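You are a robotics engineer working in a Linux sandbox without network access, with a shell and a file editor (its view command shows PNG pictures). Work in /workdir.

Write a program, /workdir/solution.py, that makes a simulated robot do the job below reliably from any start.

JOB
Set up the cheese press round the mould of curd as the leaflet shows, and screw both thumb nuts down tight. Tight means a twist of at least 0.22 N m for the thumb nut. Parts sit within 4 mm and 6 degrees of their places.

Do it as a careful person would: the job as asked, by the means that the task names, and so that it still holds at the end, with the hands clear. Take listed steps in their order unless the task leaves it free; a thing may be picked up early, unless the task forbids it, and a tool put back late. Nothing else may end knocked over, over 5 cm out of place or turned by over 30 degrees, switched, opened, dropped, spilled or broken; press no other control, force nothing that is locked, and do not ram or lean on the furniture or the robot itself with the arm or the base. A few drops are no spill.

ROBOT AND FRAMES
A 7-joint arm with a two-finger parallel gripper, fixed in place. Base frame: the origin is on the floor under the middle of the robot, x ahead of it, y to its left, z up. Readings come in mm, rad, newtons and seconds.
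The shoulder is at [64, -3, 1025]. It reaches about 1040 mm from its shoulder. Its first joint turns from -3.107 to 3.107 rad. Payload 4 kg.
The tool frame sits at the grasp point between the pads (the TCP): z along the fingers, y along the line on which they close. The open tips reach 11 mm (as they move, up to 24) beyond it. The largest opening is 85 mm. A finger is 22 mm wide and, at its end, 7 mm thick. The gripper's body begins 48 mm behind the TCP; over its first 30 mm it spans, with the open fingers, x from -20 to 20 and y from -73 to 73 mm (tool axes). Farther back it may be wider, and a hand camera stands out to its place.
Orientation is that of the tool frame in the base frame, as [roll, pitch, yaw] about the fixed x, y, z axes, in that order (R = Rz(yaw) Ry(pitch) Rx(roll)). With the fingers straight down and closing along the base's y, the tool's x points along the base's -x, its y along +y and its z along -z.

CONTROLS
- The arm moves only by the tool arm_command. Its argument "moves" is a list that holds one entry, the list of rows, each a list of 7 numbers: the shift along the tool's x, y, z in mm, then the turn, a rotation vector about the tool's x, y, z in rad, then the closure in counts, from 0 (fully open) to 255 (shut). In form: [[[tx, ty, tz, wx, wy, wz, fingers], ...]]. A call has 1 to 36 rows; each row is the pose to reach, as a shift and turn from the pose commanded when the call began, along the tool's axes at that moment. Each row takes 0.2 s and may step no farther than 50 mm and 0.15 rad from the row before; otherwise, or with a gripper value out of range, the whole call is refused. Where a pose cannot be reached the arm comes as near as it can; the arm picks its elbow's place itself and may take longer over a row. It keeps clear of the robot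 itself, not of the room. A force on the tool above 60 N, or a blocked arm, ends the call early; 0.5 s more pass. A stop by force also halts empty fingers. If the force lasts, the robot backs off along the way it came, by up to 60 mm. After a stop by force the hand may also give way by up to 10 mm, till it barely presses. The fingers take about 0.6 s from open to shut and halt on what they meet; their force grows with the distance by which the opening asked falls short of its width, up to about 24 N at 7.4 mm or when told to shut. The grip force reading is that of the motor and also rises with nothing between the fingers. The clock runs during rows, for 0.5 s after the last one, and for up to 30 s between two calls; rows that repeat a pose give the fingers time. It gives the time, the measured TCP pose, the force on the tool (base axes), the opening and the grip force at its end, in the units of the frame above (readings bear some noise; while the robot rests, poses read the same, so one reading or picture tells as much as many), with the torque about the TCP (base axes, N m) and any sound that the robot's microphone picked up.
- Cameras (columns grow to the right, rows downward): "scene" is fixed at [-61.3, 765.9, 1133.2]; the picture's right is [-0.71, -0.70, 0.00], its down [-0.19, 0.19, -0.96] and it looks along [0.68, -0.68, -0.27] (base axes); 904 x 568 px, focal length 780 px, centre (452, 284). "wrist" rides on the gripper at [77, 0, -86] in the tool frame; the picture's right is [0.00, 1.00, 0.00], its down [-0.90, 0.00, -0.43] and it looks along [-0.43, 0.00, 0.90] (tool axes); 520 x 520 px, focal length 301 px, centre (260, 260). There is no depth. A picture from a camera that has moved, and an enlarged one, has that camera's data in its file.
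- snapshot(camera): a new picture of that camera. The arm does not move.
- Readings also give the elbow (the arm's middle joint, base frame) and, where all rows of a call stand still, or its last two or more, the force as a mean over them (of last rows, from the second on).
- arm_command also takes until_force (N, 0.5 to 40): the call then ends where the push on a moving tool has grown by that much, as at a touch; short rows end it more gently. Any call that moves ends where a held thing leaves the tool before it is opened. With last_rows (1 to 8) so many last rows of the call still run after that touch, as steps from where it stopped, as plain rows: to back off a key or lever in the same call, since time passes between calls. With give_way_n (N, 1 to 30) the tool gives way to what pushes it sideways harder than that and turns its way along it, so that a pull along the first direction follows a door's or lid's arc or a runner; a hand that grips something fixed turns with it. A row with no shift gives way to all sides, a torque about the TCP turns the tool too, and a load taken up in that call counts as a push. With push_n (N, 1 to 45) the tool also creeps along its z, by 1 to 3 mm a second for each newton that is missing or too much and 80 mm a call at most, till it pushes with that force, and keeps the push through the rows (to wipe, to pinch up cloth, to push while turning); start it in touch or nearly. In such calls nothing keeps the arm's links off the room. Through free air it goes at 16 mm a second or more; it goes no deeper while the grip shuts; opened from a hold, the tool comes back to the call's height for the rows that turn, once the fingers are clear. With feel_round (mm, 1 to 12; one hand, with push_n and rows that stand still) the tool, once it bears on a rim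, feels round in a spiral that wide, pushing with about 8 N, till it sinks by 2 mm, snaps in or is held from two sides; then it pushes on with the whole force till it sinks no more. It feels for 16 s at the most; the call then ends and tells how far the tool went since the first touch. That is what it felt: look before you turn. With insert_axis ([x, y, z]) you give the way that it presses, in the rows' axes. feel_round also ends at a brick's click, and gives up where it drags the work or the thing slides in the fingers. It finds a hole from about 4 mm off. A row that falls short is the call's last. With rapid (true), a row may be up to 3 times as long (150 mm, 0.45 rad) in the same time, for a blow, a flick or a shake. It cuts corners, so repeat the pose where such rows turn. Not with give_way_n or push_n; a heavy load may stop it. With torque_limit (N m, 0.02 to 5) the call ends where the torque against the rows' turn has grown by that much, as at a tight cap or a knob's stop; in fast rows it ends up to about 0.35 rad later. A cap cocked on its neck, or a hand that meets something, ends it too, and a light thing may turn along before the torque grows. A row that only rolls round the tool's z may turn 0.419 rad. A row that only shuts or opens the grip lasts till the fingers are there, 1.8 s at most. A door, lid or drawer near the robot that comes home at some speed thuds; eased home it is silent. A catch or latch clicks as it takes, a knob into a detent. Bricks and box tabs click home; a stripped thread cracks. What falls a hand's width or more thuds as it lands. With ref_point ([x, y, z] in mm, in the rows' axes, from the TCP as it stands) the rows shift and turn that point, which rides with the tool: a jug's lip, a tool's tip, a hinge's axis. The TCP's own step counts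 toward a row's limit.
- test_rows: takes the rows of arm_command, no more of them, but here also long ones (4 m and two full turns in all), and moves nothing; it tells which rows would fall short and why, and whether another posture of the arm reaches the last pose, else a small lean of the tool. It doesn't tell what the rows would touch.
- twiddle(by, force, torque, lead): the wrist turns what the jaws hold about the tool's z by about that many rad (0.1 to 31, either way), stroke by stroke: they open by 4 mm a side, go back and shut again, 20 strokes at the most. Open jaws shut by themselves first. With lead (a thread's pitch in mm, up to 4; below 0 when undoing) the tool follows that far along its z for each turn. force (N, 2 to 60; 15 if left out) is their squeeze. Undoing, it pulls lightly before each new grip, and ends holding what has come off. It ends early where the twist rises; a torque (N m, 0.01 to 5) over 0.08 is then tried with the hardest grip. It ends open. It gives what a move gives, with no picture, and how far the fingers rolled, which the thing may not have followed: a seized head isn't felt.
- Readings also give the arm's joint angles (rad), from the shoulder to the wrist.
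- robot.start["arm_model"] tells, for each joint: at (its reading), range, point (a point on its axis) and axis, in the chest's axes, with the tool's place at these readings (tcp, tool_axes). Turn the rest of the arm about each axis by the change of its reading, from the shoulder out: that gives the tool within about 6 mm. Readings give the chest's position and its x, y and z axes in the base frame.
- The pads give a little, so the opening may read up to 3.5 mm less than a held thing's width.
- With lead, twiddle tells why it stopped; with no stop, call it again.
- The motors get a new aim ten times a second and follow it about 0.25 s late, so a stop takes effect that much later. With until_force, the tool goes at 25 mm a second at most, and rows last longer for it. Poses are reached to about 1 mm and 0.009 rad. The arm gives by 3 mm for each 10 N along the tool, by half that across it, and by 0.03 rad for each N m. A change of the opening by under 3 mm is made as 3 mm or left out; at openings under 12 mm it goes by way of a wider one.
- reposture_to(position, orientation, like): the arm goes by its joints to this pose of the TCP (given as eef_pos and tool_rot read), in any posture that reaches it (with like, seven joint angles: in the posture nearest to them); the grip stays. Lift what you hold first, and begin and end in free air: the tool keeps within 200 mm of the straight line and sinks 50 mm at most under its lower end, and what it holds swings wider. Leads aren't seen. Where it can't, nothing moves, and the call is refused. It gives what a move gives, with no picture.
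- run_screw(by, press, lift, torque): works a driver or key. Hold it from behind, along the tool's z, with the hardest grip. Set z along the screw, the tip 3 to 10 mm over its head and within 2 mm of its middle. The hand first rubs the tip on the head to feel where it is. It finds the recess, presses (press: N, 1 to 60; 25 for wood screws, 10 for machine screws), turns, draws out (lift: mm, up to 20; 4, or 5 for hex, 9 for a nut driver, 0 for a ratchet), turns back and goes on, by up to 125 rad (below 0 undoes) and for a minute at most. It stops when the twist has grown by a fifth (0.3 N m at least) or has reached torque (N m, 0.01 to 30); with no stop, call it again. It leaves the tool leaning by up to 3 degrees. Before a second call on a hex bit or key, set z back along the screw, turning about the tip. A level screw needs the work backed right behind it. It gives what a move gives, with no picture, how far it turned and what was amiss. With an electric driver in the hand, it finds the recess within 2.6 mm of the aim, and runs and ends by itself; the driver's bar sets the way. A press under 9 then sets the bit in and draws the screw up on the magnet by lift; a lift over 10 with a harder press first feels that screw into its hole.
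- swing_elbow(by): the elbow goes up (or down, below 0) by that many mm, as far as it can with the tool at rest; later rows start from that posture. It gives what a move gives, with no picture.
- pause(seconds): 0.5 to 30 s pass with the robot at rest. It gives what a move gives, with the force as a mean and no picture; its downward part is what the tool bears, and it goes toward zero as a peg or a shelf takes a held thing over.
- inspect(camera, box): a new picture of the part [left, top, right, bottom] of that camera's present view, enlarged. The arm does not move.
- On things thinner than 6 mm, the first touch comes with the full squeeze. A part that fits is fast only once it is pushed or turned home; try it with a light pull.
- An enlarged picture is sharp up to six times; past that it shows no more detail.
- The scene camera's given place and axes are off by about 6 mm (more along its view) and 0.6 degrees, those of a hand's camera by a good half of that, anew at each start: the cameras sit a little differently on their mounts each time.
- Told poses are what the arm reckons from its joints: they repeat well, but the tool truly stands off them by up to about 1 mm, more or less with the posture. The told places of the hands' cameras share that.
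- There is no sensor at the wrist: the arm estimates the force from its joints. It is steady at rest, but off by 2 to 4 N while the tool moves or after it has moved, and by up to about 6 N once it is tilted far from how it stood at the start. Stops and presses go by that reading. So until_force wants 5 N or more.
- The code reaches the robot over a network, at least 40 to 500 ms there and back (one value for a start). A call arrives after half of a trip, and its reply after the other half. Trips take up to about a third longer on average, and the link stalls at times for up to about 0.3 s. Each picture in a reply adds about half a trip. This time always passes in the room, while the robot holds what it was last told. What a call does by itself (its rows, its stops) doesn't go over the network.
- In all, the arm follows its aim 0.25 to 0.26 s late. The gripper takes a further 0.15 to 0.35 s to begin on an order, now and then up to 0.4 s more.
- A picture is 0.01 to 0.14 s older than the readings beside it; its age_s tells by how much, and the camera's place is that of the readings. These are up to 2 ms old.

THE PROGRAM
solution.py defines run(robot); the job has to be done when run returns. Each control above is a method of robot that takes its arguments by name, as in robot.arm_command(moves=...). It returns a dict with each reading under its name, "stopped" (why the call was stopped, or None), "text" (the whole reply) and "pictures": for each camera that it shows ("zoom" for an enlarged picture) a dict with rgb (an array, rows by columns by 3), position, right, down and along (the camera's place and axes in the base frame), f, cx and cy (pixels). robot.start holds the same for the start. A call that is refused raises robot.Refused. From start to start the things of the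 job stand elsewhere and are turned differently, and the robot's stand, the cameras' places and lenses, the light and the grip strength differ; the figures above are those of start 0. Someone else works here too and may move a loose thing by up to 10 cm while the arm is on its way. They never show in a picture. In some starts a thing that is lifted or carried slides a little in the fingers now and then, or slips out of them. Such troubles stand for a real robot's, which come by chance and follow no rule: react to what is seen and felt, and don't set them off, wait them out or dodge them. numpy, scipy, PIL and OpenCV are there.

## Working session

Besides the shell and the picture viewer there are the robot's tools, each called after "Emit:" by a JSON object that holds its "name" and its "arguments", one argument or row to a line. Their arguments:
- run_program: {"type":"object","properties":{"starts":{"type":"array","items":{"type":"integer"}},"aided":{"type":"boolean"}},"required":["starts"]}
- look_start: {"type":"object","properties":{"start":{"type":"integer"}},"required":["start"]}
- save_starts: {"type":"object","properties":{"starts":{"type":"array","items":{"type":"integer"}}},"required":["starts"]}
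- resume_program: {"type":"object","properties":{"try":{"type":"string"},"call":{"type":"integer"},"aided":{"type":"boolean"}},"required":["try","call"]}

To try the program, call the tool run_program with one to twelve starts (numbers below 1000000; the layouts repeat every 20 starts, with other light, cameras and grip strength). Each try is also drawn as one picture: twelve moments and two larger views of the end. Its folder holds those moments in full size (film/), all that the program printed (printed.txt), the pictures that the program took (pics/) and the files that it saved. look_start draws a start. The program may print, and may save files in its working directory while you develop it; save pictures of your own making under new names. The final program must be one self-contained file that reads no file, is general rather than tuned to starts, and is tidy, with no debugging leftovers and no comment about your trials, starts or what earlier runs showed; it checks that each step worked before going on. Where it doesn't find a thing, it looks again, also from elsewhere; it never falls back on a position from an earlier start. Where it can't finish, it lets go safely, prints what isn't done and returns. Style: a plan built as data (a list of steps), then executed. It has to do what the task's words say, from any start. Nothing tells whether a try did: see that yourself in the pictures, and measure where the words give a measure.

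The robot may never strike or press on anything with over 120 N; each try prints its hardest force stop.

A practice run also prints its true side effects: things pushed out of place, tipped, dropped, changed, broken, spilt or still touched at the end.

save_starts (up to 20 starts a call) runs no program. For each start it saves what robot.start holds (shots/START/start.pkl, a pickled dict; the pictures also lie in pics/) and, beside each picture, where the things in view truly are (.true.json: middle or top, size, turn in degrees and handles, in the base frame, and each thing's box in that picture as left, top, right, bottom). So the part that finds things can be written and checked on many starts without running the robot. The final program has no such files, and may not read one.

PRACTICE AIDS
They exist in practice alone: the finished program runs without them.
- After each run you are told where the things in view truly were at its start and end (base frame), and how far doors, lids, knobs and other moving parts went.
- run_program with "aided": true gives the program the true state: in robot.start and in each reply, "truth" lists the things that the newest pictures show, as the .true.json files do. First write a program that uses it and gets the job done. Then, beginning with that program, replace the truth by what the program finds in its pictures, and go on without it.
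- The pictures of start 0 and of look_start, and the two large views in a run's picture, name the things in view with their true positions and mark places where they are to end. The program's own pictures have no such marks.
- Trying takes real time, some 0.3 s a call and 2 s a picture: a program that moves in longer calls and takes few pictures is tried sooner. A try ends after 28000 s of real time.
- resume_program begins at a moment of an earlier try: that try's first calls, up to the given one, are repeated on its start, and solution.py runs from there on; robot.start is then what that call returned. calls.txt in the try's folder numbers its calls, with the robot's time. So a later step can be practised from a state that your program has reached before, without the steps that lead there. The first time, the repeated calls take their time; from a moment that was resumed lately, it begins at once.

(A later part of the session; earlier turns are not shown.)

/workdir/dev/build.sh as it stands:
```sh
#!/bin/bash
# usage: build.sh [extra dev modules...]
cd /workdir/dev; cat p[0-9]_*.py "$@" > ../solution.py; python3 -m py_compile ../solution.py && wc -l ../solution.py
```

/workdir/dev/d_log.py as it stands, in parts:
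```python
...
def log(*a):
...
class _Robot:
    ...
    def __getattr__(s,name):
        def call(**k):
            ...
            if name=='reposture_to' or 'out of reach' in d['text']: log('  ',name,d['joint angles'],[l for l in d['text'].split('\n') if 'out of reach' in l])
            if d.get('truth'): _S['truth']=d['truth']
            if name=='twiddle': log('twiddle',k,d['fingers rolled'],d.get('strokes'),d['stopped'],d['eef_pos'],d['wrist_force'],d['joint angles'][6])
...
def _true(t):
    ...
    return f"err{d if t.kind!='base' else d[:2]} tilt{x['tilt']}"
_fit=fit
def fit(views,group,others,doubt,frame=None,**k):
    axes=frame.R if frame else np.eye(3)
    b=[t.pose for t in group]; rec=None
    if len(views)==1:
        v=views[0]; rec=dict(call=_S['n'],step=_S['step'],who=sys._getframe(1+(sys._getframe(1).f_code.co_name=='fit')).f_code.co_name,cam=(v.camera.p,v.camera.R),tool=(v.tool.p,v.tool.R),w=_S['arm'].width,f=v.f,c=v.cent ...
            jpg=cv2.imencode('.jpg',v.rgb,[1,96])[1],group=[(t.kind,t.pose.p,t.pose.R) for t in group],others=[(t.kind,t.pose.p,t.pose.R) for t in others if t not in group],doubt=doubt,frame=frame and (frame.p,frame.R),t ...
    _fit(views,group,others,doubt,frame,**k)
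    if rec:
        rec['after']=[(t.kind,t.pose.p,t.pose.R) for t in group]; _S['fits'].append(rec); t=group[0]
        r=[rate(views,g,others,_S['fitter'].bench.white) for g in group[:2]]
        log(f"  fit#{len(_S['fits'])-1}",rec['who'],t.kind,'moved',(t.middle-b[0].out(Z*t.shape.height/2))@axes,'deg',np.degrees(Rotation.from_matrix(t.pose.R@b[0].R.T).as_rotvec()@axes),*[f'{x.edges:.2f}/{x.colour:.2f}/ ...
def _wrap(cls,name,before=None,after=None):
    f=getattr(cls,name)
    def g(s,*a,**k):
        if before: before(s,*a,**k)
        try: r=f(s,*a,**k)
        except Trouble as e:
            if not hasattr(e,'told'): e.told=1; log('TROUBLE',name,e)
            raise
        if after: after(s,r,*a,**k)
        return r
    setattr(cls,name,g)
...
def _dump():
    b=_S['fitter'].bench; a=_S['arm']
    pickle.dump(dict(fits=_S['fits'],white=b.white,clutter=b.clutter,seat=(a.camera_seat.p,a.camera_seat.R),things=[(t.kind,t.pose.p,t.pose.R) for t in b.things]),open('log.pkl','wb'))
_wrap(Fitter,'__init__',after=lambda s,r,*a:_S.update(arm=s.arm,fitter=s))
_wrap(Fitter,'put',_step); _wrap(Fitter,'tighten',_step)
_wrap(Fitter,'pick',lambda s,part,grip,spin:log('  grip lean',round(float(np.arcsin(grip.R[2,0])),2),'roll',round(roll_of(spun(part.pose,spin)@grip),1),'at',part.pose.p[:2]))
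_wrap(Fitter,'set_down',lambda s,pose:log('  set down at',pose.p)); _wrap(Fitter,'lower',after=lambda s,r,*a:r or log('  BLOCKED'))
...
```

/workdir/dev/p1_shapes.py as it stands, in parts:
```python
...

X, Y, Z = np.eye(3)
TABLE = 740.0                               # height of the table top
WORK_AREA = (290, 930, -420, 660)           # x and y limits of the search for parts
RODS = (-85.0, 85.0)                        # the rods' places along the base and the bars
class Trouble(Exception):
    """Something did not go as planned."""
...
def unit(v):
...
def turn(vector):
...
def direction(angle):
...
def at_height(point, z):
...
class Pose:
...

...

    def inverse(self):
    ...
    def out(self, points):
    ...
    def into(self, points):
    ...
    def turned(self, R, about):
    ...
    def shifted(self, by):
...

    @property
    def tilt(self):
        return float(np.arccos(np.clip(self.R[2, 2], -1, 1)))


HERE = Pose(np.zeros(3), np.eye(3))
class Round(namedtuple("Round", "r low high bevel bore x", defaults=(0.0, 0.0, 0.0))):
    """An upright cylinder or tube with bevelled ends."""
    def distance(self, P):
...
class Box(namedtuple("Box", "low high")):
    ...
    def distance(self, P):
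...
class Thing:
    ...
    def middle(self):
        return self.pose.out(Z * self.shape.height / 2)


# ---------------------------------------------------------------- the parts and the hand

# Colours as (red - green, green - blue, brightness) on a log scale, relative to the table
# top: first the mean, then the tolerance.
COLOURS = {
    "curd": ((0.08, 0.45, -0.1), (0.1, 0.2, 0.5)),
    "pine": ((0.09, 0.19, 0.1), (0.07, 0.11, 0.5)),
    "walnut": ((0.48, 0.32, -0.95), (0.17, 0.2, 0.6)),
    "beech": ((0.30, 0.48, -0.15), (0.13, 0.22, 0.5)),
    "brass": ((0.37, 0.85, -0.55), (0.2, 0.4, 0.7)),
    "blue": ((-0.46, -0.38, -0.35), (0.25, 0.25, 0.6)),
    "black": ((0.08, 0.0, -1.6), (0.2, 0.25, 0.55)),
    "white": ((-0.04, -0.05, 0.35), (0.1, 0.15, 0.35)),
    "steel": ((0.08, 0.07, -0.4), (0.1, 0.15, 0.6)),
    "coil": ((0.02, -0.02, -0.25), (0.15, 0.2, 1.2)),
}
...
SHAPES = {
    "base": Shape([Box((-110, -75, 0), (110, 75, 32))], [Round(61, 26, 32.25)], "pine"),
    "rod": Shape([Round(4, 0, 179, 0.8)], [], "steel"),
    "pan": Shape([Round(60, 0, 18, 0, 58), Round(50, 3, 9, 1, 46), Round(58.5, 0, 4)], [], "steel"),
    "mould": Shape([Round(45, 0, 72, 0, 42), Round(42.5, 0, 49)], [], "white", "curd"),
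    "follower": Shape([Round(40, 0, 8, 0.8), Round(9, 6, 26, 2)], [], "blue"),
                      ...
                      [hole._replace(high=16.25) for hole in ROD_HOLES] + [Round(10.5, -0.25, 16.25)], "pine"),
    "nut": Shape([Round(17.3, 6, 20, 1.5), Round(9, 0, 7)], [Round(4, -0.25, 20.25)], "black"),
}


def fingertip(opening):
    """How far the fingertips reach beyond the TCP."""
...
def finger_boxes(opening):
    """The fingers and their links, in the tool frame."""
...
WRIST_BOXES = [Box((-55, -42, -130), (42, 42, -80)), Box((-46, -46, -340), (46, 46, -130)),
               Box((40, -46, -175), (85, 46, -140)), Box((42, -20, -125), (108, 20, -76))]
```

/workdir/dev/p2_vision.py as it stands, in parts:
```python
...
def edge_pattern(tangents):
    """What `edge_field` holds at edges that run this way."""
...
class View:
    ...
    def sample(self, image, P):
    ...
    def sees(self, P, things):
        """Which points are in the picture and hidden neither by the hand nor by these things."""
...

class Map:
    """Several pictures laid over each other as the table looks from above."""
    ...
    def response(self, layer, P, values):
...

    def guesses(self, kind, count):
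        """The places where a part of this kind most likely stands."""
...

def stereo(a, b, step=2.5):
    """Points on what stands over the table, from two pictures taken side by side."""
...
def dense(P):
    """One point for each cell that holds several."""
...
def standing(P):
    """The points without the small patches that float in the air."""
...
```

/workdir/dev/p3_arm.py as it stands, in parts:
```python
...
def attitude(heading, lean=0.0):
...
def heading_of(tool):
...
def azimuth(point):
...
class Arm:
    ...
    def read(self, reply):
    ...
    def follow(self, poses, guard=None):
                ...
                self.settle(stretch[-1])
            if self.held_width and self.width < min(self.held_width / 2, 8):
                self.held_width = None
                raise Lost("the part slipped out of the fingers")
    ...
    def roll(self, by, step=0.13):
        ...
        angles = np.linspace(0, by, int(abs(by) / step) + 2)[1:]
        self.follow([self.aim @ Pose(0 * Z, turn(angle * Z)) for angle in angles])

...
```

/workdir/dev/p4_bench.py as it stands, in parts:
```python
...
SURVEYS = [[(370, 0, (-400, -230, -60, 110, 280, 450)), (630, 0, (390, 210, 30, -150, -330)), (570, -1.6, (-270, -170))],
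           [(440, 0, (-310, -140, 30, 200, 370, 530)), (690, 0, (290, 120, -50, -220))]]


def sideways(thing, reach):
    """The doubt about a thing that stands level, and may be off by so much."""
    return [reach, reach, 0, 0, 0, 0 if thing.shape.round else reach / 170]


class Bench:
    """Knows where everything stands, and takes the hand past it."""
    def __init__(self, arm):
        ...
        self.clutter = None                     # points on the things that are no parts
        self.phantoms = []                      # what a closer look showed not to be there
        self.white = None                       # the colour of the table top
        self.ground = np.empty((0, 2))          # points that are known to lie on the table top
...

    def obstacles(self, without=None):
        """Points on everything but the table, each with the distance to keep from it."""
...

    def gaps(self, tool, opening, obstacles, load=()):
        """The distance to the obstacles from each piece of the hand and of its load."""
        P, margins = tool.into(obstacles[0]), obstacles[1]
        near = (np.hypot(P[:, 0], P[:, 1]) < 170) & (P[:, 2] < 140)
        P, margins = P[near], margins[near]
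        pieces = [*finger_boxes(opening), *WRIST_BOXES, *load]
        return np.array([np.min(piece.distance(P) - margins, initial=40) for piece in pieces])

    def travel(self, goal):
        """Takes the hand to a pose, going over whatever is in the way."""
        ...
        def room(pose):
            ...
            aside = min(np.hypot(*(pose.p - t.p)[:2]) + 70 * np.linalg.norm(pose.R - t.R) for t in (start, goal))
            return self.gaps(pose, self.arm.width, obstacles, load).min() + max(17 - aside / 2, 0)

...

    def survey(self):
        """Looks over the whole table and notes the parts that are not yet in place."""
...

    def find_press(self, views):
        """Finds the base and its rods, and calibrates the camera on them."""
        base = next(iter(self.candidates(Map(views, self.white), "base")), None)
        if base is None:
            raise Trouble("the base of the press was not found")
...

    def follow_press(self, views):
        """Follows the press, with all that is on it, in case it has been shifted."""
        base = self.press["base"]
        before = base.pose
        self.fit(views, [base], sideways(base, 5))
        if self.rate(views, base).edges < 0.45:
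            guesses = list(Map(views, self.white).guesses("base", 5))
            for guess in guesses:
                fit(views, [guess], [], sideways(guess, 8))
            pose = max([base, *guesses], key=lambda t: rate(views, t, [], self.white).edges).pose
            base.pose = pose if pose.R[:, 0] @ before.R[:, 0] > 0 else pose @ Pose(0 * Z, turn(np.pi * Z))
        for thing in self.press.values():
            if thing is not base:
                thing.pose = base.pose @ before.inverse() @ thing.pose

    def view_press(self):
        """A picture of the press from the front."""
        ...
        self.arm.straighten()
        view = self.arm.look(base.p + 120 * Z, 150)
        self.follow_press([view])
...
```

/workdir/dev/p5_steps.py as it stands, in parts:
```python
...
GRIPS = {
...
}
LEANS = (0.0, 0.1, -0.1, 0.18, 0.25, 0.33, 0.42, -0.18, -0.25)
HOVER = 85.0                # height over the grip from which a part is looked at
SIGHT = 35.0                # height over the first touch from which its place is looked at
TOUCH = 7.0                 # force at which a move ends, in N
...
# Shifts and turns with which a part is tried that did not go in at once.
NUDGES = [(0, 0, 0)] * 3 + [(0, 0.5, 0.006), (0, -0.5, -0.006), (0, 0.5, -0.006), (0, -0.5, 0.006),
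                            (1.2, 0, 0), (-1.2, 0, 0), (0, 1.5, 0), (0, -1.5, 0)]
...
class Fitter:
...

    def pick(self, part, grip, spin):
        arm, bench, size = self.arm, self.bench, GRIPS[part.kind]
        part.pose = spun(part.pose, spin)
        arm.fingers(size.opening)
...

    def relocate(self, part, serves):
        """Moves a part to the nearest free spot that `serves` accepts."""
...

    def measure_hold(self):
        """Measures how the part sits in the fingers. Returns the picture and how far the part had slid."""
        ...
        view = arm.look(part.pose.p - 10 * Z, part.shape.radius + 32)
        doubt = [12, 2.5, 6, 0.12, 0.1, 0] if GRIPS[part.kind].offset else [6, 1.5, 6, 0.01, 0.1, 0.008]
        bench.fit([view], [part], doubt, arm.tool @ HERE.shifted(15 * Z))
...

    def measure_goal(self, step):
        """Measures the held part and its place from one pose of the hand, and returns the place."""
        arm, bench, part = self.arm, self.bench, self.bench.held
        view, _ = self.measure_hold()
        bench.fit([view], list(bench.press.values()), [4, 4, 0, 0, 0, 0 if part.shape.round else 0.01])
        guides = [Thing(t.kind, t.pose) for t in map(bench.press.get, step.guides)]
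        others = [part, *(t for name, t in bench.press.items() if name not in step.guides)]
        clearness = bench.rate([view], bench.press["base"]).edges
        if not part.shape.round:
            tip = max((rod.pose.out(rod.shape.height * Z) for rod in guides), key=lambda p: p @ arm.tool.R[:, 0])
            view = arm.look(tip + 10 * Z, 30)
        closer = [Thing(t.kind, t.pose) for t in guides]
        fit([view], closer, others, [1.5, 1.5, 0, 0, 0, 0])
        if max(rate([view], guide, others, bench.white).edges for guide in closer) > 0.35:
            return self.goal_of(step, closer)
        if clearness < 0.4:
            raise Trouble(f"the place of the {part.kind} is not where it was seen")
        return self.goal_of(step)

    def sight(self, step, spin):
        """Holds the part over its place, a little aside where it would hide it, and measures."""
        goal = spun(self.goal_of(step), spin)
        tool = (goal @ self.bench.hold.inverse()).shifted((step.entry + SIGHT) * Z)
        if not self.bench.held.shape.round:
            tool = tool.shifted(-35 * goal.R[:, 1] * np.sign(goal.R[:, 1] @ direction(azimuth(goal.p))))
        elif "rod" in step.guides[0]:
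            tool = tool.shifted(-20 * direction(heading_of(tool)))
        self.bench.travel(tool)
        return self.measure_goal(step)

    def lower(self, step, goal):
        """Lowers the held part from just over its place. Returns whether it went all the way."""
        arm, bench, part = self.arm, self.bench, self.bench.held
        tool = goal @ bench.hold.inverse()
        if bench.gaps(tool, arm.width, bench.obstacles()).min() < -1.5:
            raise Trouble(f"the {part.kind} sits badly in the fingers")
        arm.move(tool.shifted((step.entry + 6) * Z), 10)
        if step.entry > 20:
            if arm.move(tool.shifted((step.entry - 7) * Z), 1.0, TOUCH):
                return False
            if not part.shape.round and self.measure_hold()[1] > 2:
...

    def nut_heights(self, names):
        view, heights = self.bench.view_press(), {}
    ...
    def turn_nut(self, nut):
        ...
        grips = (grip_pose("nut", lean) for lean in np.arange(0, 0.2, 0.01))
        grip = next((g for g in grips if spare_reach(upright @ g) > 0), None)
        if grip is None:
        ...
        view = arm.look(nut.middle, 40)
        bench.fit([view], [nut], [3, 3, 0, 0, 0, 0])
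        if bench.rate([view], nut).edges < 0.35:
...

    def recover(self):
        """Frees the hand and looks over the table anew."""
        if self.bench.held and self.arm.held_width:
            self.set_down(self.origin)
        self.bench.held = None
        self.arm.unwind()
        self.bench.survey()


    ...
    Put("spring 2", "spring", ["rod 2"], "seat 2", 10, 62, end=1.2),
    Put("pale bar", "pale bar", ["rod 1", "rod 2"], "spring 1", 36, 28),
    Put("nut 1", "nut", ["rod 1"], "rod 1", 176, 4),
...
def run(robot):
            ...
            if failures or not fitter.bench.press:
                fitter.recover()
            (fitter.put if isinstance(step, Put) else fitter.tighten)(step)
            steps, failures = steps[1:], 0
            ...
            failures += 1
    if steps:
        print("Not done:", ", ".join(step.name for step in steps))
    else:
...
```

```bash
cd /workdir/dev && mkdir -p bak && cp p*.py d_log.py bak/ && python3 - <<'E'
import re
def sub(f,a,b,n=1):
    s=open(f).read(); assert s.count(a)>=1,(f,a); open(f,'w').write(s.replace(a,b) if n==0 else s.replace(a,b,n))
# ---- p1
sub('p1_shapes.py','''X, Y, Z = np.eye(3)
''','''X, Y, Z = np.eye(3)
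QUARTER = np.pi / 2
''')
sub('p1_shapes.py','''    @property
    def tilt(self):
        return float(np.arccos(np.clip(self.R[2, 2], -1, 1)))
''','''    def spun(self, angle):
        return Pose(self.p, self.R @ turn(angle * Z))

    @property
    def tipped(self):
        """By how many quarter turns it is off upright."""
        return round(np.arccos(np.clip(self.R[2, 2], -1, 1)) / QUARTER)
''')
sub('p1_shapes.py','''        return self.pose.out(Z * self.shape.height / 2)
''','''        return self.pose.out(Z * self.shape.height / 2)

    @property
    def has_yaw(self):
        """Whether it looks different when turned on the spot."""
        return not self.shape.round or self.pose.tipped == 1

    def reversed(self):
        """The same thing end for end."""
        return Thing(self.kind, self.pose.turned(turn(np.pi * self.pose.R[:, 1]), self.middle))


def resting(kind, spot, yaw=0.0, tipped=0):
    """A part that rests on this spot, tipped by so many quarter turns."""
    shape, R = SHAPES[kind], turn(yaw * Z) @ turn(tipped * QUARTER * Y)
    middle = spot + Z * (shape.half[0] if tipped == 1 else shape.height / 2)
    return Thing(kind, Pose(middle - R[:, 2] * shape.height / 2, R))
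''')
sub('p1_shapes.py','''Round(9, 0, 7)], [Round(4, -0.25, 20.25)], "black"),
}
''','''Round(9, 0, 7)], [Round(4, -0.25, 20.25)], "black"),
}
ROLLERS = ("block", "post", "seat", "spring", "nut")        # can come to lie on their sides
ONE_WAY = ("post", "nut")                                   # those of them that have a top end
''')
# ---- p2
s=open('p2_vision.py').read()
a=s.index('    def guesses(self'); b=s.index('def stereo')
s=s[:a]+'''    def guesses(self, kind, count, tipped=0, floor=0.0):
        """The places where a part of this kind most likely rests, so tipped and so high over the table."""
        model = resting(kind, 0 * Z, tipped=tipped)
        shape, pose, body = model.shape, model.pose, model.shape.solids[0]
        P, T = shape.edges(pose.into(1e4 * Z))
        P, T = pose.out(P), T @ pose.R.T
        height = max(pose.out(z * Z)[2] for z in (body.low, body.high)) if shape.round else shape.height
        rim = (abs(P[:, 2] - height) < 2.5) & (abs(T[:, 2]) < 0.1)
        skin = pose.out(shape.skin[shape.distance(shape.skin + pose.R[2]) > 0.5])
        layers = self.layers(floor + height, shape.colours)
        best, best_yaw = np.zeros((2, *self.cells.shape[:2]), np.float32)
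        for yaw in np.arange(0, np.pi, max(0.052, 3 / shape.radius)) if model.has_yaw else [0.0]:
            R = turn(yaw * Z)
            pattern = edge_pattern(T[rim] @ R.T)
            edges = sum(self.response(layers[..., k], P[rim] @ R.T, pattern[:, k]) for k in (0, 1))
            score = np.maximum(edges, 0) ** 2 * (self.response(layers[..., 2], skin @ R.T, 1.0) + 0.1)
            best_yaw[score > best], best = yaw, np.maximum(score, best)
        rows, columns = np.nonzero(best == ndimage.maximum_filter(best, 15))
        for k in np.argsort(-best[rows, columns])[:count]:
            cell = rows[k], columns[k]
            yield resting(kind, self.cells[cell] + floor * Z, best_yaw[cell], tipped)


'''+s[b:]
s=s.replace('''class Map:''','''def stripes(views, thing, white):
    """How much more colourful the upper half of a thing is than its lower half."""
    P, upper = thing.pose.out(thing.shape.skin), thing.shape.skin[:, 2] > thing.shape.height / 2
    colour = np.concatenate([np.ptp(view.sample(view.log, P[None])[0] - white, axis=1) for view in views])
    seen, upper = np.concatenate([view.sees(P, [thing]) for view in views]), np.tile(upper, len(views))
    return np.subtract(*(colour[seen & half].sum() / ((seen & half).sum() + 5) for half in (upper, ~upper)))


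class Map:''')
open('p2_vision.py','w').write(s)
# ---- p3
sub('p3_arm.py','''            if self.held_width and self.width < min(self.held_width / 2, 8):
''','''            if self.held_width and (self.width < min(self.held_width / 2, 8) or "left the tool" in (fault or "")):
''')
sub('p3_arm.py','self.follow([self.aim @ Pose(0 * Z, turn(angle * Z)) for angle in angles])','self.follow([self.aim.spun(angle) for angle in angles])')
# ---- p4
s=open('p4_bench.py').read()
s=s.replace('''def sideways(thing, reach):
    """The doubt about a thing that stands level, and may be off by so much."""
    return [reach, reach, 0, 0, 0, 0 if thing.shape.round else reach / 170]
''','''# Heights over the table at which a fallen part is looked for, as it may lie on something.
FLOORS = (0.0, 8.0, 20.0, 32.0)


def sideways(thing, reach):
    """The doubt about a thing that rests level, and may be off by so much."""
    return [reach, reach, 0, 0, 0, thing.has_yaw * reach / (1.6 * thing.shape.radius)]


def convincing(kind, rating, edges=0.48):
    """Whether the pictures bear a part out. A coil's outline is ragged."""
    return rating.edges > edges - 0.18 * (kind == "spring") and rating.colour > 0.2
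''').replace('''(690, 0, (290, 120, -50, -220))]]


# Heights''','''(690, 0, (290, 120, -50, -220))]]
# Heights''')
s=s.replace('''        self.phantoms = []                      # what a closer look showed not to be there
''','')
s=s.replace('''    def obstacles(self''','''    def locate(self, views, part, reach, level=True):
        """Fits a loose part, at any height and slant unless it rests level, and rates it."""
        if level:
            self.fit(views, [part], sideways(part, reach))
        else:
            slant = min(0.3, 15 / part.shape.radius)
            doubt = [reach + 3] * 3 + [slant, slant, 0 if part.shape.round else slant / 3]
            self.fit(views, [part], doubt, Pose(part.middle, part.pose.R))
        return self.rate(views, part)

    def obstacles(self''')
a=s.index('    def survey(self'); b=s.index('    def find_press')
s=s[:a]+'''    def retreat(self):
        """Takes the hand up into free air."""
        self.arm.rise(max(1090 - self.arm.aim.p[2], 0))
        self.arm.unwind()
        self.arm.straighten()

    def survey(self):
        """Looks over the whole table and notes the parts that are not yet in place."""
        arm, views, pairs, first = self.arm, [], [], self.clutter is None
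        self.retreat()
        arm.fingers(85)
        for x, heading, stops in next(self.surveys):
            wide = []
            for y in stops:
                arm.move(Pose(np.array([x, y, 1090.0]), attitude(heading, 0.44)), 40)
                arm.straighten()
                views.append(arm.look(arm.tool.p + 140 * direction(heading) - 350 * Z, 210))
                wide += [arm.look()] if first else []
            pairs += zip(wide, wide[1:])
        if first:
            self.white = np.median(np.vstack([v.log[::4, ::4].reshape(-1, 3) for v in views]), 0)
            self.find_press(views)
            for view in itertools.chain(*pairs):
                view.camera = view.told @ arm.camera_seat
            self.clutter = standing(dense(np.vstack([stereo(*pair) for pair in pairs])))
        else:
            self.follow_press(views)
        self.loose = [part for part in self.loose if convincing(part.kind, self.locate(views, part, 3), 0.45)]
        chart = Map(views, self.white)
        for floor, fallen in itertools.product(FLOORS[:1 if first else None], (False, True)[:1 if first else None]):
            for kind in KIT:
                tipped = [1, 2][:(kind in ROLLERS) + (kind == "nut")] if fallen else [0]
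                self.seek(chart, kind, tipped, floor, trusted=first)
        self.clutter = standing(self.clutter)
        self.ground = np.vstack([self.ground, *(t.pose.out(t.shape.hull)[:, :2] for t in self.things)])

    def missing(self, kind):
        return KIT[kind] - sum(t.kind == kind for t in self.things)

    def seek(self, chart, kind, tipped, floor, trusted):
        """Notes missing parts of this kind that the map shows and, unless trusted, a closer look too."""
        for part in self.candidates(chart, kind, tipped, floor) if self.missing(kind) else []:
            if self.missing(kind) and self.has_room(part) and (trusted or self.examine(part)):
                self.loose.append(part)
                self.clutter = self.clutter[np.min([t.distance(self.clutter) for t in self.things], 0) > 22]

    def candidates(self, chart, kind, tipped=(0,), floor=0.0):
        """Parts of this kind that the pictures show, the likeliest first."""
        scores = {}
        for quarters in tipped:
            for guess in itertools.islice(filter(self.has_room, chart.guesses(kind, 40, quarters, floor)), 7):
                rating = self.locate(chart.views, guess, 11 if guess.shape.radius > 50 else 5, level=not floor)
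                if convincing(kind, rating):
                    scores[guess] = rating.edges * min(rating.colour, 0.35)
        return sorted(scores, key=scores.get, reverse=True)

    def examine(self, part):
        """Fits a part, either end up, to two close pictures. Returns whether it is really there."""
        views = []
        for swing in (-0.9, 0.9):
            self.view_from(part.middle, azimuth(part.middle) + swing, 0.6, 200 + part.shape.radius)
            views.append(self.arm.look(part.middle, part.shape.radius + 15))
        self.loose = [t for t in self.loose if t is not part]
        for level in (True, False):
            rivals = [Thing(part.kind, part.pose), part.reversed()][:1 + (part.kind in ONE_WAY)]
            ratings = {rival: self.locate(views, rival, 5, level) for rival in rivals}
            best = max(rivals, key=lambda t: stripes(views, t, self.white) if t.kind == "post" else ratings[t].edges)
            if convincing(part.kind, ratings[best], 0.58):
                part.pose = best.pose
                return True
        return False

    def has_room(self, part):
        """Whether a part can rest here: not inside another one, nor under anything else."""
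        hull = part.pose.out(part.shape.hull)
        over = np.empty((0, 3)) if self.clutter is None else self.clutter
        over = over[over[:, 2] > hull[:, 2].max() + 20]
        return (all(t.distance(hull).min() > -3 for t in self.things)
                and (np.linalg.norm((over - part.middle)[:, :2], axis=1) < 25).sum() < 6)

    def free_spots(self, part, tipped):
        """Poses in which the part could rest among the other things, the nearest first."""
        others, ground = self.obstacles(without=part), Delaunay(self.ground)
        yaws = np.arange(8) * QUARTER / 2 if tipped == 1 else [heading_of(part.pose) + np.pi]
        for offset in sorted(itertools.product(range(-500, 501, 25), repeat=2), key=np.linalg.norm):
            for yaw in yaws:
                spot = resting(part.kind, at_height(part.middle[:2] + offset, TABLE), yaw, tipped)
                on_table = (ground.find_simplex(spot.pose.out(part.shape.hull)[:, :2]) >= 0).mean() > 0.8
                if on_table and (spot.distance(others[0]) - others[1]).min() > 22:
                    yield spot

'''+s[b:]
s=s.replace('''        self.fit(views, [base], sideways(base, 5))
        if self.rate(views, base).edges < 0.45:
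''','''        self.fit(views, list(self.press.values()), sideways(base, 5), HERE.shifted(base.middle))
        if self.rate(views, base).edges < 0.45:
''')
a=s.index('    def follow_press'); b=s.index('    def view_press')
s=s[:a]+'''    def follow_press(self, views):
        """Follows the press, with all that is on it, in case it has been shifted."""
        base, group = self.press["base"], list(self.press.values())
        self.fit(views, group, sideways(base, 5))
        if self.rate(views, base).edges < 0.45:
            guesses = list(Map(views, self.white).guesses("base", 5))
            for guess in guesses:
                fit(views, [guess], [], sideways(guess, 8))
            pose = max([base, *guesses], key=lambda t: rate(views, t, [], self.white).edges).pose
            change = pose.spun(0 if pose.R[:, 0] @ base.pose.R[:, 0] > 0 else np.pi) @ base.pose.inverse()
            for thing in group:
                thing.pose = change @ thing.pose

'''+s[b:]
s=s.replace('self.arm.look(base.p + 120 * Z, 150)','self.arm.look(base.p + 125 * Z, 175)')
open('p4_bench.py','w').write(s)
E
grep -n "heading_of" p*.py | head; python3 - <<'E'
import sys; sys.path.insert(0,'/workdir/dev')
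from core import *
print(heading_of(Pose(0*Z,turn(.3*Z))), heading_of(Pose(0*Z,attitude(.3))))
E
```

```text
p3_arm.py:19:def heading_of(tool):
p3_arm.py:29:    return wrap(heading_of(tool) - azimuth(tool.p))
p4_bench.py:186:        yaws = np.arange(8) * QUARTER / 2 if tipped == 1 else [heading_of(part.pose) + np.pi]
p5_steps.py:185:            tool = tool.shifted(-20 * direction(heading_of(tool)))
-2.8415926535897933 0.30000000000000004
```

```bash
cd /workdir/dev && python3 - <<'E'
s=open('p4_bench.py').read()
def rep(a,b):
    global s
    assert a in s,a
    s=s.replace(a,b)
rep('''    def gaps(self, tool, opening, obstacles, load=()):
        """The distance to the obstacles from each piece of the hand and of its load."""
        P, margins = tool.into(obstacles[0]), obstacles[1]
        near = (np.hypot(P[:, 0], P[:, 1]) < 170) & (P[:, 2] < 140)
        P, margins = P[near], margins[near]
        pieces = [*finger_boxes(opening), *WRIST_BOXES, *load]
        return np.array([np.min(piece.distance(P) - margins, initial=40) for piece in pieces])

''','')
rep('''class Bench:''','''def gaps(tool, opening, obstacles, load=()):
    """The distance to the obstacles from each piece of the hand and of its load."""
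    P, margins = tool.into(obstacles[0]), obstacles[1]
    near = (np.hypot(P[:, 0], P[:, 1]) < 170) & (P[:, 2] < 140)
    P, margins = P[near], margins[near]
    pieces = [*finger_boxes(opening), *WRIST_BOXES, *load]
    return np.array([np.min(piece.distance(P) - margins, initial=40) for piece in pieces])


class Bench:''')
s=s.replace('self.gaps(','gaps(')
rep('rating.colour > 0.2','rating.colour > 0.15')
rep('''            if self.missing(kind) and self.has_room(part) and (trusted or self.examine(part)):
''','''            if self.missing(kind) and self.has_room(part) and (trusted or self.examine(part)):
''')
rep('''        self.loose = [t for t in self.loose if t is not part]
''','')
rep('''        """Finds the base and its rods, and calibrates the camera on them."""
''','''        """Finds the base and its rods, and calibrates the camera on them."""
        self.press = {}
''')
open('p4_bench.py','w').write(s)

s=open('p5_steps.py').read()
rep('''LEANS = (0.0, 0.1, -0.1, 0.18, 0.25, 0.33, 0.42, -0.18, -0.25)
''','''LEANS = (0.0, 0.1, -0.1, 0.18, 0.25, 0.33, 0.42, -0.18, -0.25)
TURNING_LEANS = (-0.55, -0.47, 1.02, 1.1)           # from these the hand can swing by a quarter turn
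''')
a=s.index('NUDGES = '); b=s.index('    def pick(')
s=s[:a]+'''NUDGES = [(0, 0, 0), (0, 0, 0), (0.9, 0, 0), (-0.9, 0, 0), (0, 0.9, 0), (0, -0.9, 0), (0, 0, 0.009), (0, 0, -0.009),
          (1.8, 0, 0), (-1.8, 0, 0), (0, 1.8, 0), (0, -1.8, 0)]


def grip_pose(kind, lean, side=0):
    """The pose of the tool in the frame of an upright part."""
    grip, R = GRIPS[kind], attitude(0, lean)
    middle = (grip.low + grip.high) / 2
    beyond = (middle - grip.low - 11 * abs(np.sin(lean))) / np.cos(lean)
    return Pose(side * grip.offset * Y + middle * Z + (beyond - fingertip(grip.width)) * R[:, 2], R)


def fallen_grip_pose(kind, lean, tipped):
    """The pose of the tool in the frame of a fallen part: as deep as the table allows, before and after."""
    shape, R = SHAPES[kind], attitude(0, lean - np.copysign(tipped * QUARTER, lean))
    tip = middle = Z * (shape.solids[0].low + shape.solids[0].high) / 2
    for down in (X, -X, Z, -Z):
        if R[:, 2] @ down > 0.42:
            depth = min(((shape.hull - middle) @ down).max() - 2.5, 15)
            tip = tip + (depth - 11 * abs(R[:, 0] @ down)) * down
    return Pose(tip - fingertip(GRIPS[kind].width) * R[:, 2], R)


def best_spin(part, grip, above, obstacles):
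    """The cost of a grip at its best turn about the part's axis, and that turn."""
    options = [(np.inf, 0.0)]
    for angle in np.arange(0, 2 * np.pi, np.pi if part.has_yaw else np.pi / 12):
        tool = part.pose.spun(angle) @ grip
        spare = min(spare_reach(tool), spare_reach(tool.shifted(above * Z)))
        if spare > 0 and abs(roll_of(tool)) < 2.4 and tool.out(WRIST_CORNERS)[:, 2].min() > TABLE + 10:
            fingers, wrist = np.split(gaps(tool, GRIPS[part.kind].opening, obstacles), [-len(WRIST_BOXES)])
            crowding = np.exp(-fingers / 4).sum() + 4 * np.exp(-wrist / 8).sum()
            if min(*fingers, *wrist) > -0.5:
                options.append((crowding + 0.5 * np.exp(-spare / 15) + 0.05 * roll_of(tool) ** 2, angle))
    return min(options)


def ways_to_take(part, leans, obstacles):
    """The grips for which there is room where the part is, as (cost, grip, spin)."""
    ways, tipped = [], part.pose.tipped
    for lean, side in itertools.product(leans, (1, -1) if GRIPS[part.kind].offset else (0,)):
        grip = fallen_grip_pose(part.kind, lean, tipped) if tipped else grip_pose(part.kind, lean, side)
        cost, spin = best_spin(part, grip, HOVER, obstacles)
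        ways.append((cost + abs(lean) * (6 if side else 1), grip, spin))
    return [way for way in ways if way[0] < np.inf]


def plan_grip(ways, goal, above, obstacles):
    """Of the ways to take a part, the one that also serves best at its goal: (grip, spin, spin there)."""
    options = [(np.inf, None)]
    for cost, grip, spin in ways:
        goal_cost, goal_spin = best_spin(goal, grip, above, obstacles)
        options.append((cost + goal_cost, (grip, spin, goal_spin)))
    return min(options, key=lambda option: option[0])[1]


class Fitter:
    """Takes parts up, puts them in place and screws the nuts down."""

    def __init__(self, robot):
        self.arm = Arm(robot)
        self.bench = Bench(self.arm)
        self.origin = None                      # where the held part was taken from

    def confirm(self, view, part, reach):
        """Fits a loose part to a close picture, and checks that it is still there."""
        if not convincing(part.kind, self.bench.locate([view], part, reach), 0.5):
            self.bench.loose.remove(part)
            raise Trouble(f"the {part.kind} is not where it was seen")

'''+s[b:]
rep('part.pose = spun(part.pose, spin)','part.pose = part.pose.spun(spin)')
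a=s.index('    def relocate('); b=s.index('    def measure_hold(')
s=s[:a]+'''    def relocate(self, part, leans, tipped, serves=bool):
        """Moves a part to the nearest free spot that `serves` accepts. Returns whether there was one."""
        obstacles = self.bench.obstacles(without=part)
        ways = ways_to_take(part, leans, obstacles)
        for spot in self.bench.free_spots(part, tipped) if ways else []:
            plan = plan_grip(ways, spot, 45, obstacles)
            if plan and serves(spot):
                self.pick(part, *plan[:2])
                self.arm.rise(40)
                self.set_down(spot.pose.spun(plan[2]))
                return True
        return False

    def stand_up(self, part):
        """Stands a fallen part up by quarter turns, first moving it to where there is room, if need be."""
        bench, obstacles = self.bench, self.bench.obstacles(without=part)
        for _ in range(6):
            tipped = part.pose.tipped
            if not tipped:
                return
            if not (self.relocate(part, TURNING_LEANS, tipped - 1)
                    or self.relocate(part, LEANS, tipped, lambda spot: ways_to_take(spot, TURNING_LEANS, obstacles))):
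                break
            bench.retreat()
            bench.loose.remove(part)
            if not bench.examine(part):
                break
            bench.loose.append(part)
        raise Trouble(f"the {part.kind} could not be stood up")

    def guides_of(self, step):
        """Copies of the things that guide the step's part, in groups of one kind."""
        things = [Thing(t.kind, t.pose) for t in map(self.bench.press.get, step.guides)]
        return [list(group) for _, group in itertools.groupby(things, lambda t: t.kind)]

    def goal_of(self, step, guides):
        """Where the step's part is to end: as near the middle of the press as its guides let it."""
        press = self.bench.press
        middle = np.mean([np.mean([t.pose.p for t in group], 0) for group in guides], 0)
        inward = at_height(press["base"].pose.p - middle, 0)
        middle = middle + unit(inward) * min(np.linalg.norm(inward), step.play)
        return Pose(at_height(middle, press[step.support].pose.p[2] + step.rise), press["base"].pose.R)

'''+s[b:]
rep('[6, 1.5, 6, 0.01, 0.1, 0.008]','[6, 1.5, 6, 0.01, 0.1, 0.003]')
a=s.index('    def measure_goal('); b=s.index('    def nut_heights(')
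s=s[:a]+'''    def measure_goal(self, step):
        """Measures the held part and its guides from one pose of the hand, and returns the part's place."""
        arm, bench, part = self.arm, self.bench, self.bench.held
        view, _ = self.measure_hold()
        bench.fit([view], list(bench.press.values()), [4, 4, 0, 0, 0, 0])
        base_shows = bench.rate([view], bench.press["base"]).edges > 0.4
        others = [part, *(t for name, t in bench.press.items() if name not in step.guides)]
        guides = self.guides_of(step)
        for k, group in enumerate(self.guides_of(step)):
            if not part.shape.round:
                tops = [t.pose.out(t.shape.height * Z) for t in group]
                view = arm.look(max(tops, key=lambda top: top @ arm.tool.R[:, 0]), 30)
            fit([view], group, others, [1.5, 1.5, 0, 0, 0, 0])
            if max(rate([view], guide, others, bench.white).edges for guide in group) > 0.35:
                guides[k] = group
            elif not base_shows:
                raise Trouble(f"the place of the {part.kind} is not where it was seen")
        return self.goal_of(step, guides)

    def sight(self, step, spin):
        """Holds the part over its place, a little aside where it would hide it, and measures."""
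        goal = self.goal_of(step, self.guides_of(step)).spun(spin)
        tool = (goal @ self.bench.hold.inverse()).shifted((step.entry + SIGHT) * Z)
        if not self.bench.held.shape.round:
            tool = tool.shifted(-35 * goal.R[:, 1] * np.sign(goal.R[:, 1] @ direction(azimuth(goal.p))))
        elif "rod" in step.guides[0]:
            tool = tool.shifted(-20 * direction(heading_of(tool)))
        self.bench.travel(tool)
        return self.measure_goal(step)

    def lower(self, step, goal):
        """Lowers the held part from just over its place. Returns whether it went all the way."""
        arm, bench, part = self.arm, self.bench, self.bench.held
        tool = goal @ bench.hold.inverse()
        if gaps(tool, arm.width, bench.obstacles()).min() < -1.5:
            raise Trouble(f"the {part.kind} sits badly in the fingers")
        arm.move(tool.shifted((step.entry + 8) * Z), 10)
        if step.entry > 20:
            if arm.move(tool.shifted((step.entry - 7) * Z), 1.0, TOUCH):
                return False
            if not part.shape.round and self.measure_hold()[1] > 3.5:
                return False
        near = tool.shifted(min(step.entry + 6, 12) * Z)
        arm.follow(line(arm.aim, near, 4) + line(near, tool.shifted(step.end * Z), 1.2), TOUCH)
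        return arm.tool.p[2] - tool.p[2] < min(step.entry / 2 + 1, 4)

    def insert(self, step, spin):
        """Brings the held part into its place, trying round it where it does not go in at once."""
        arm, bench = self.arm, self.bench
        for x, y, yaw in NUDGES:
            goal = self.sight(step, spin)
            if self.lower(step, goal.shifted(goal.R @ [x, y, 0]).spun(spin + yaw)):
                return goal
            lift = goal.p[2] + step.entry + 10 - (arm.aim @ bench.hold).p[2]
            if arm.move(within_reach(arm.aim.shifted(lift * Z)), 3, TOUCH):
                return goal                     # its guides hold it already
        raise Trouble(f"the {step.name} does not go into its place")

    def take(self, step):
        """Takes up a part for this step. Returns the turn with which it is to go in."""
        bench, goal = self.bench, Thing(step.kind, self.goal_of(step, self.guides_of(step)))
        parts = [t for t in bench.loose if t.kind == step.kind]
        if not parts:
            raise Trouble(f"the {step.name} was not found")
        part = min(parts, key=lambda t: (t.pose.tipped, np.linalg.norm(t.middle - goal.middle)))
        self.stand_up(part)
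        obstacles = bench.obstacles(without=part)

        def plan_from(spot):
            return plan_grip(ways_to_take(spot, LEANS, obstacles), goal, step.entry + 9, obstacles)

        plan = plan_from(part) or self.relocate(part, LEANS, 0, plan_from) and plan_from(part)
        if not plan:
            raise Trouble(f"the {step.name} cannot be reached")
        self.pick(part, *plan[:2])
        return plan[2]

    def put(self, step):
        """Puts one part in place and checks that it is there."""
        bench, spin = self.bench, self.take(step)
        part = bench.held
        part.pose = self.insert(step, spin)
        self.let_go(max(step.entry + 10, 35))
        bench.press[step.name] = part
        view, others = bench.view_press(), [t for t in bench.things if t is not part]
        seen = Thing(part.kind, part.pose)
        fit([view], [seen], others, [2, 2, 8, 0.06, 0.06, 0])
        if rate([view], seen, others, bench.white).edges < 0.3 or not -10 < seen.pose.p[2] - part.pose.p[2] < 6:
            del bench.press[step.name]
            bench.loose.append(seen)
            raise Trouble(f"the {step.name} did not stay in its place")

'''+s[b:]
rep('spare_reach(upright @ g)','spare_reach(upright @ g)')
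rep('bench.fit([view], [nut], [3, 3, 0, 0, 0, 0])','bench.fit([view], [nut], [5, 5, 0, 0, 0, 0])')
rep('''    def recover(self):
        """Frees the hand and looks over the table anew."""
        if self.bench.held and self.arm.held_width:
            self.set_down(self.origin)
        self.bench.held = None
        self.arm.unwind()
        self.bench.survey()
''','''    def free_hand(self):
        """Puts back what is held and takes the hand out of the way."""
        if self.bench.held and self.arm.held_width:
            self.set_down(self.origin)
        self.bench.held = None
        self.bench.retreat()
''')
rep('''["rod 1", "rod 2"], "spring 1"''','''["rod 1", "rod 2", "post"], "spring 1"''')
rep('''                fitter.recover()
''','''                fitter.free_hand()
                fitter.bench.survey()
''')
rep('''    if steps:
        print(''','''    with suppress(Trouble, robot.Refused):
        fitter.free_hand()
    if steps:
        print(''')
open('p5_steps.py','w').write(s)
s=open('p4_bench.py').read()
rep('''        self.retreat()
        arm.fingers(85)''','''        arm.fingers(85)''')
open('p4_bench.py','w').write(s)
s=open('p1_shapes.py').read()
s+='WRIST_CORNERS = np.vstack([box.corners for box in WRIST_BOXES])\n'
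open('p1_shapes.py','w').write(s)
s=open('d_log.py').read()
rep("round(roll_of(spun(part.pose,spin)@grip),1)","round(roll_of(part.pose.spun(spin)@grip),1),'tipped',part.pose.tipped")
rep("round(float(np.arcsin(grip.R[2,0])),2)","round(float(np.arcsin((part.pose.spun(spin)@grip).R[2,0])),2)")
rep("sys._getframe(1+(sys._getframe(1).f_code.co_name=='fit')).f_code.co_name","_who()")
rep("_fit=fit\n","""_fit=fit
def _who():
    k=2
    while sys._getframe(k).f_code.co_name in('fit','locate','<dictcomp>'): k+=1
    return sys._getframe(k).f_code.co_name
def _vrec(v): return dict(cam=(v.camera.p,v.camera.R),tool=(v.tool.p,v.tool.R),w=_S['arm'].width,f=v.f,c=v.centre,jpg=cv2.imencode('.jpg',v.rgb,[1,96])[1])
_S.update(charts=[],exams=[])
_Map=Map.__init__
def _mi(s,views,white):
    _Map(s,views,white)
    if len(views)>1 and _S['fitter'].bench.clutter is not None:
        b=_S['fitter'].bench; _S['charts'].append(dict(views=[_vrec(v) for v in views],truth=dict(_S['all']),things=[(t.kind,t.pose.p,t.pose.R) for t in b.things],clutter=b.clutter,call=_S['n']))
Map.__init__=_mi; _S['all']={}
_loc=Bench.locate
def _locate(s,views,part,reach,level=True):
    before=(part.kind,part.pose.p,part.pose.R); r=_loc(s,views,part,reach,level)
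    if _who()=='examine':
        _S['exams'].append(dict(views=[_vrec(v) for v in views],before=before,after=[(part.kind,part.pose.p,part.pose.R)],others=[(t.kind,t.pose.p,t.pose.R) for t in s.things],truth=_S['truth']))
        log(f"  exam#{len(_S['exams'])-1}",part.kind,'tipped',part.pose.tipped,'level' if level else 'free',part.middle,f'{r.edges:.2f}/{r.colour:.2f}/{r.seen:.2f}',f'stripes {stripes(views,part,s.white):.2f}' if part.kind=='post' else '',_true(part))
    return r
Bench.locate=_locate
""")
rep("if d.get('truth'): _S['truth']=d['truth']","if d.get('truth'): _S['truth']=d['truth']; _S['all'].update({(x['name'],*np.round(np.array(x['centre'])/15)):x for x in d['truth']})")
rep("dict(fits=_S['fits'],","dict(fits=_S['fits'],charts=_S['charts'],exams=_S['exams'],")
open('d_log.py','w').write(s)
E
grep -n "spun(" p5_steps.py | grep -v "\.spun" ; ./build.sh d_log.py; python3 -m pyflakes ../solution.py 2>/dev/null | head; python3 - <<'E'
import json
print(json.load(open('/workdir/shots/0/pics/000_scene.true.json'))[:2] if False else open('/workdir/dev/data.py').read()[:900])
E
```

```text
1411 ../solution.py
import pickle,glob,json,numpy as np
from vis import *
def truth(s): 
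    T={}
    for x in json.load(open(f'/workdir/shots/{s%20}/pics/000_scene.true.json'))['things']:
        n=x['name']; k=n.split()[0] if 'bar' in n else {'disc':'follower'}.get(n.split()[-1],n.split()[-1])
        T.setdefault(k,[]).append(x)
    return T
def survey_pics(s):
    return [load(p) for p in sorted(glob.glob(f'/workdir/runs/009_start{s}/pics/*zoom.png'))[:8]]
def calib_pics(s):
    return [load(p) for p in sorted(glob.glob(f'/workdir/runs/009_start{s}/pics/*zoom.png'))[8:12]]
```

```bash
cd /workdir/dev && cat > d_tumble.py <<'E'


def _lay(f,part,hops):
    b=f.bench
    for n in range(hops):
        ob=b.obstacles(without=part); ways=[]
        for lean in (-0.55,1.02):
            g=fallen_grip_pose(part.kind,lean,2*n); c,s=best_spin(part,g,HOVER,ob)
            if c<np.inf: ways.append((c,g,s))
        for spot in b.free_spots(part,n+1) if ways else []:
            plan=plan_grip(ways,spot,45,ob)
            if plan:
                f.pick(part,*plan[:2]); f.arm.rise(40); f.set_down(spot.pose.spun(plan[2])); b.retreat(); break
        else: log('cannot lay',part.kind,n); return
def _run(robot):
    f=Fitter(robot); b=f.bench; f.free_hand(); b.survey()
    rng=np.random.default_rng(int(abs(b.press['base'].pose.p[1])*10)); done=[]
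    for kind in ('block','spring','post','nut'):
        _S['step']='lay '+kind; log('==','lay',kind)
        part=min((t for t in b.loose if t.kind==kind),key=lambda t:abs(t.middle[0]-560)); done.append(part)
        try:
            if kind=='nut': _lay(f,part,1+(rng.random()<.7)); continue
            ob=b.obstacles(without=part); c,g,s=min(ways_to_take(part,(0,-.18,.18),ob),key=lambda w:w[0])
            f.pick(part,g,s); f.arm.rise(110)
            t=Pose(f.arm.aim.p,attitude(azimuth(f.arm.aim.p)+rng.uniform(-1.8,1.8),0.9)); t=within_reach(t)
            f.arm.move(t); f.arm.fingers(70); b.held=None; b.retreat()
        except Trouble as e: log('lay failed',e); f.free_hand()
    b.loose=[t for t in b.loose if t not in done]; _S['all']={}
    _S['step']='survey'; log('== survey'); b.survey()
    for x in _S['all'].values():
        if x.get('tilt',0)>3 and any(k in x['name'] for k in('block','coil','post','nut','seat')): log('TRUE',x['name'],x['centre'],x['tilt'],x.get('yaw'))
    for part in [t for t in b.loose if t.pose.tipped]:
        _S['step']='stand '+part.kind; log('==',_S['step'],part.pose.tipped,part.middle)
        try: f.stand_up(part); log('STOOD',part.kind,_true(part))
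        except Trouble as e: f.free_hand()
E
./build.sh d_log.py d_tumble.py; python3 -c "
import json;print([x for x in json.load(open('/workdir/shots/0/pics/000_scene.true.json'))['things'] if 'post' in x['name']])"
```

```text
1446 ../solution.py
[{'name': 'gauge post', 'centre': [573.0, -189.0, 782.0], 'size': [18.0, 18.0, 85.0], 'yaw': -105.0, 'tilt': 0, 'foot_top_z': [740.0, 825.0], 'box': [586, 276, 601, 333]}]
```

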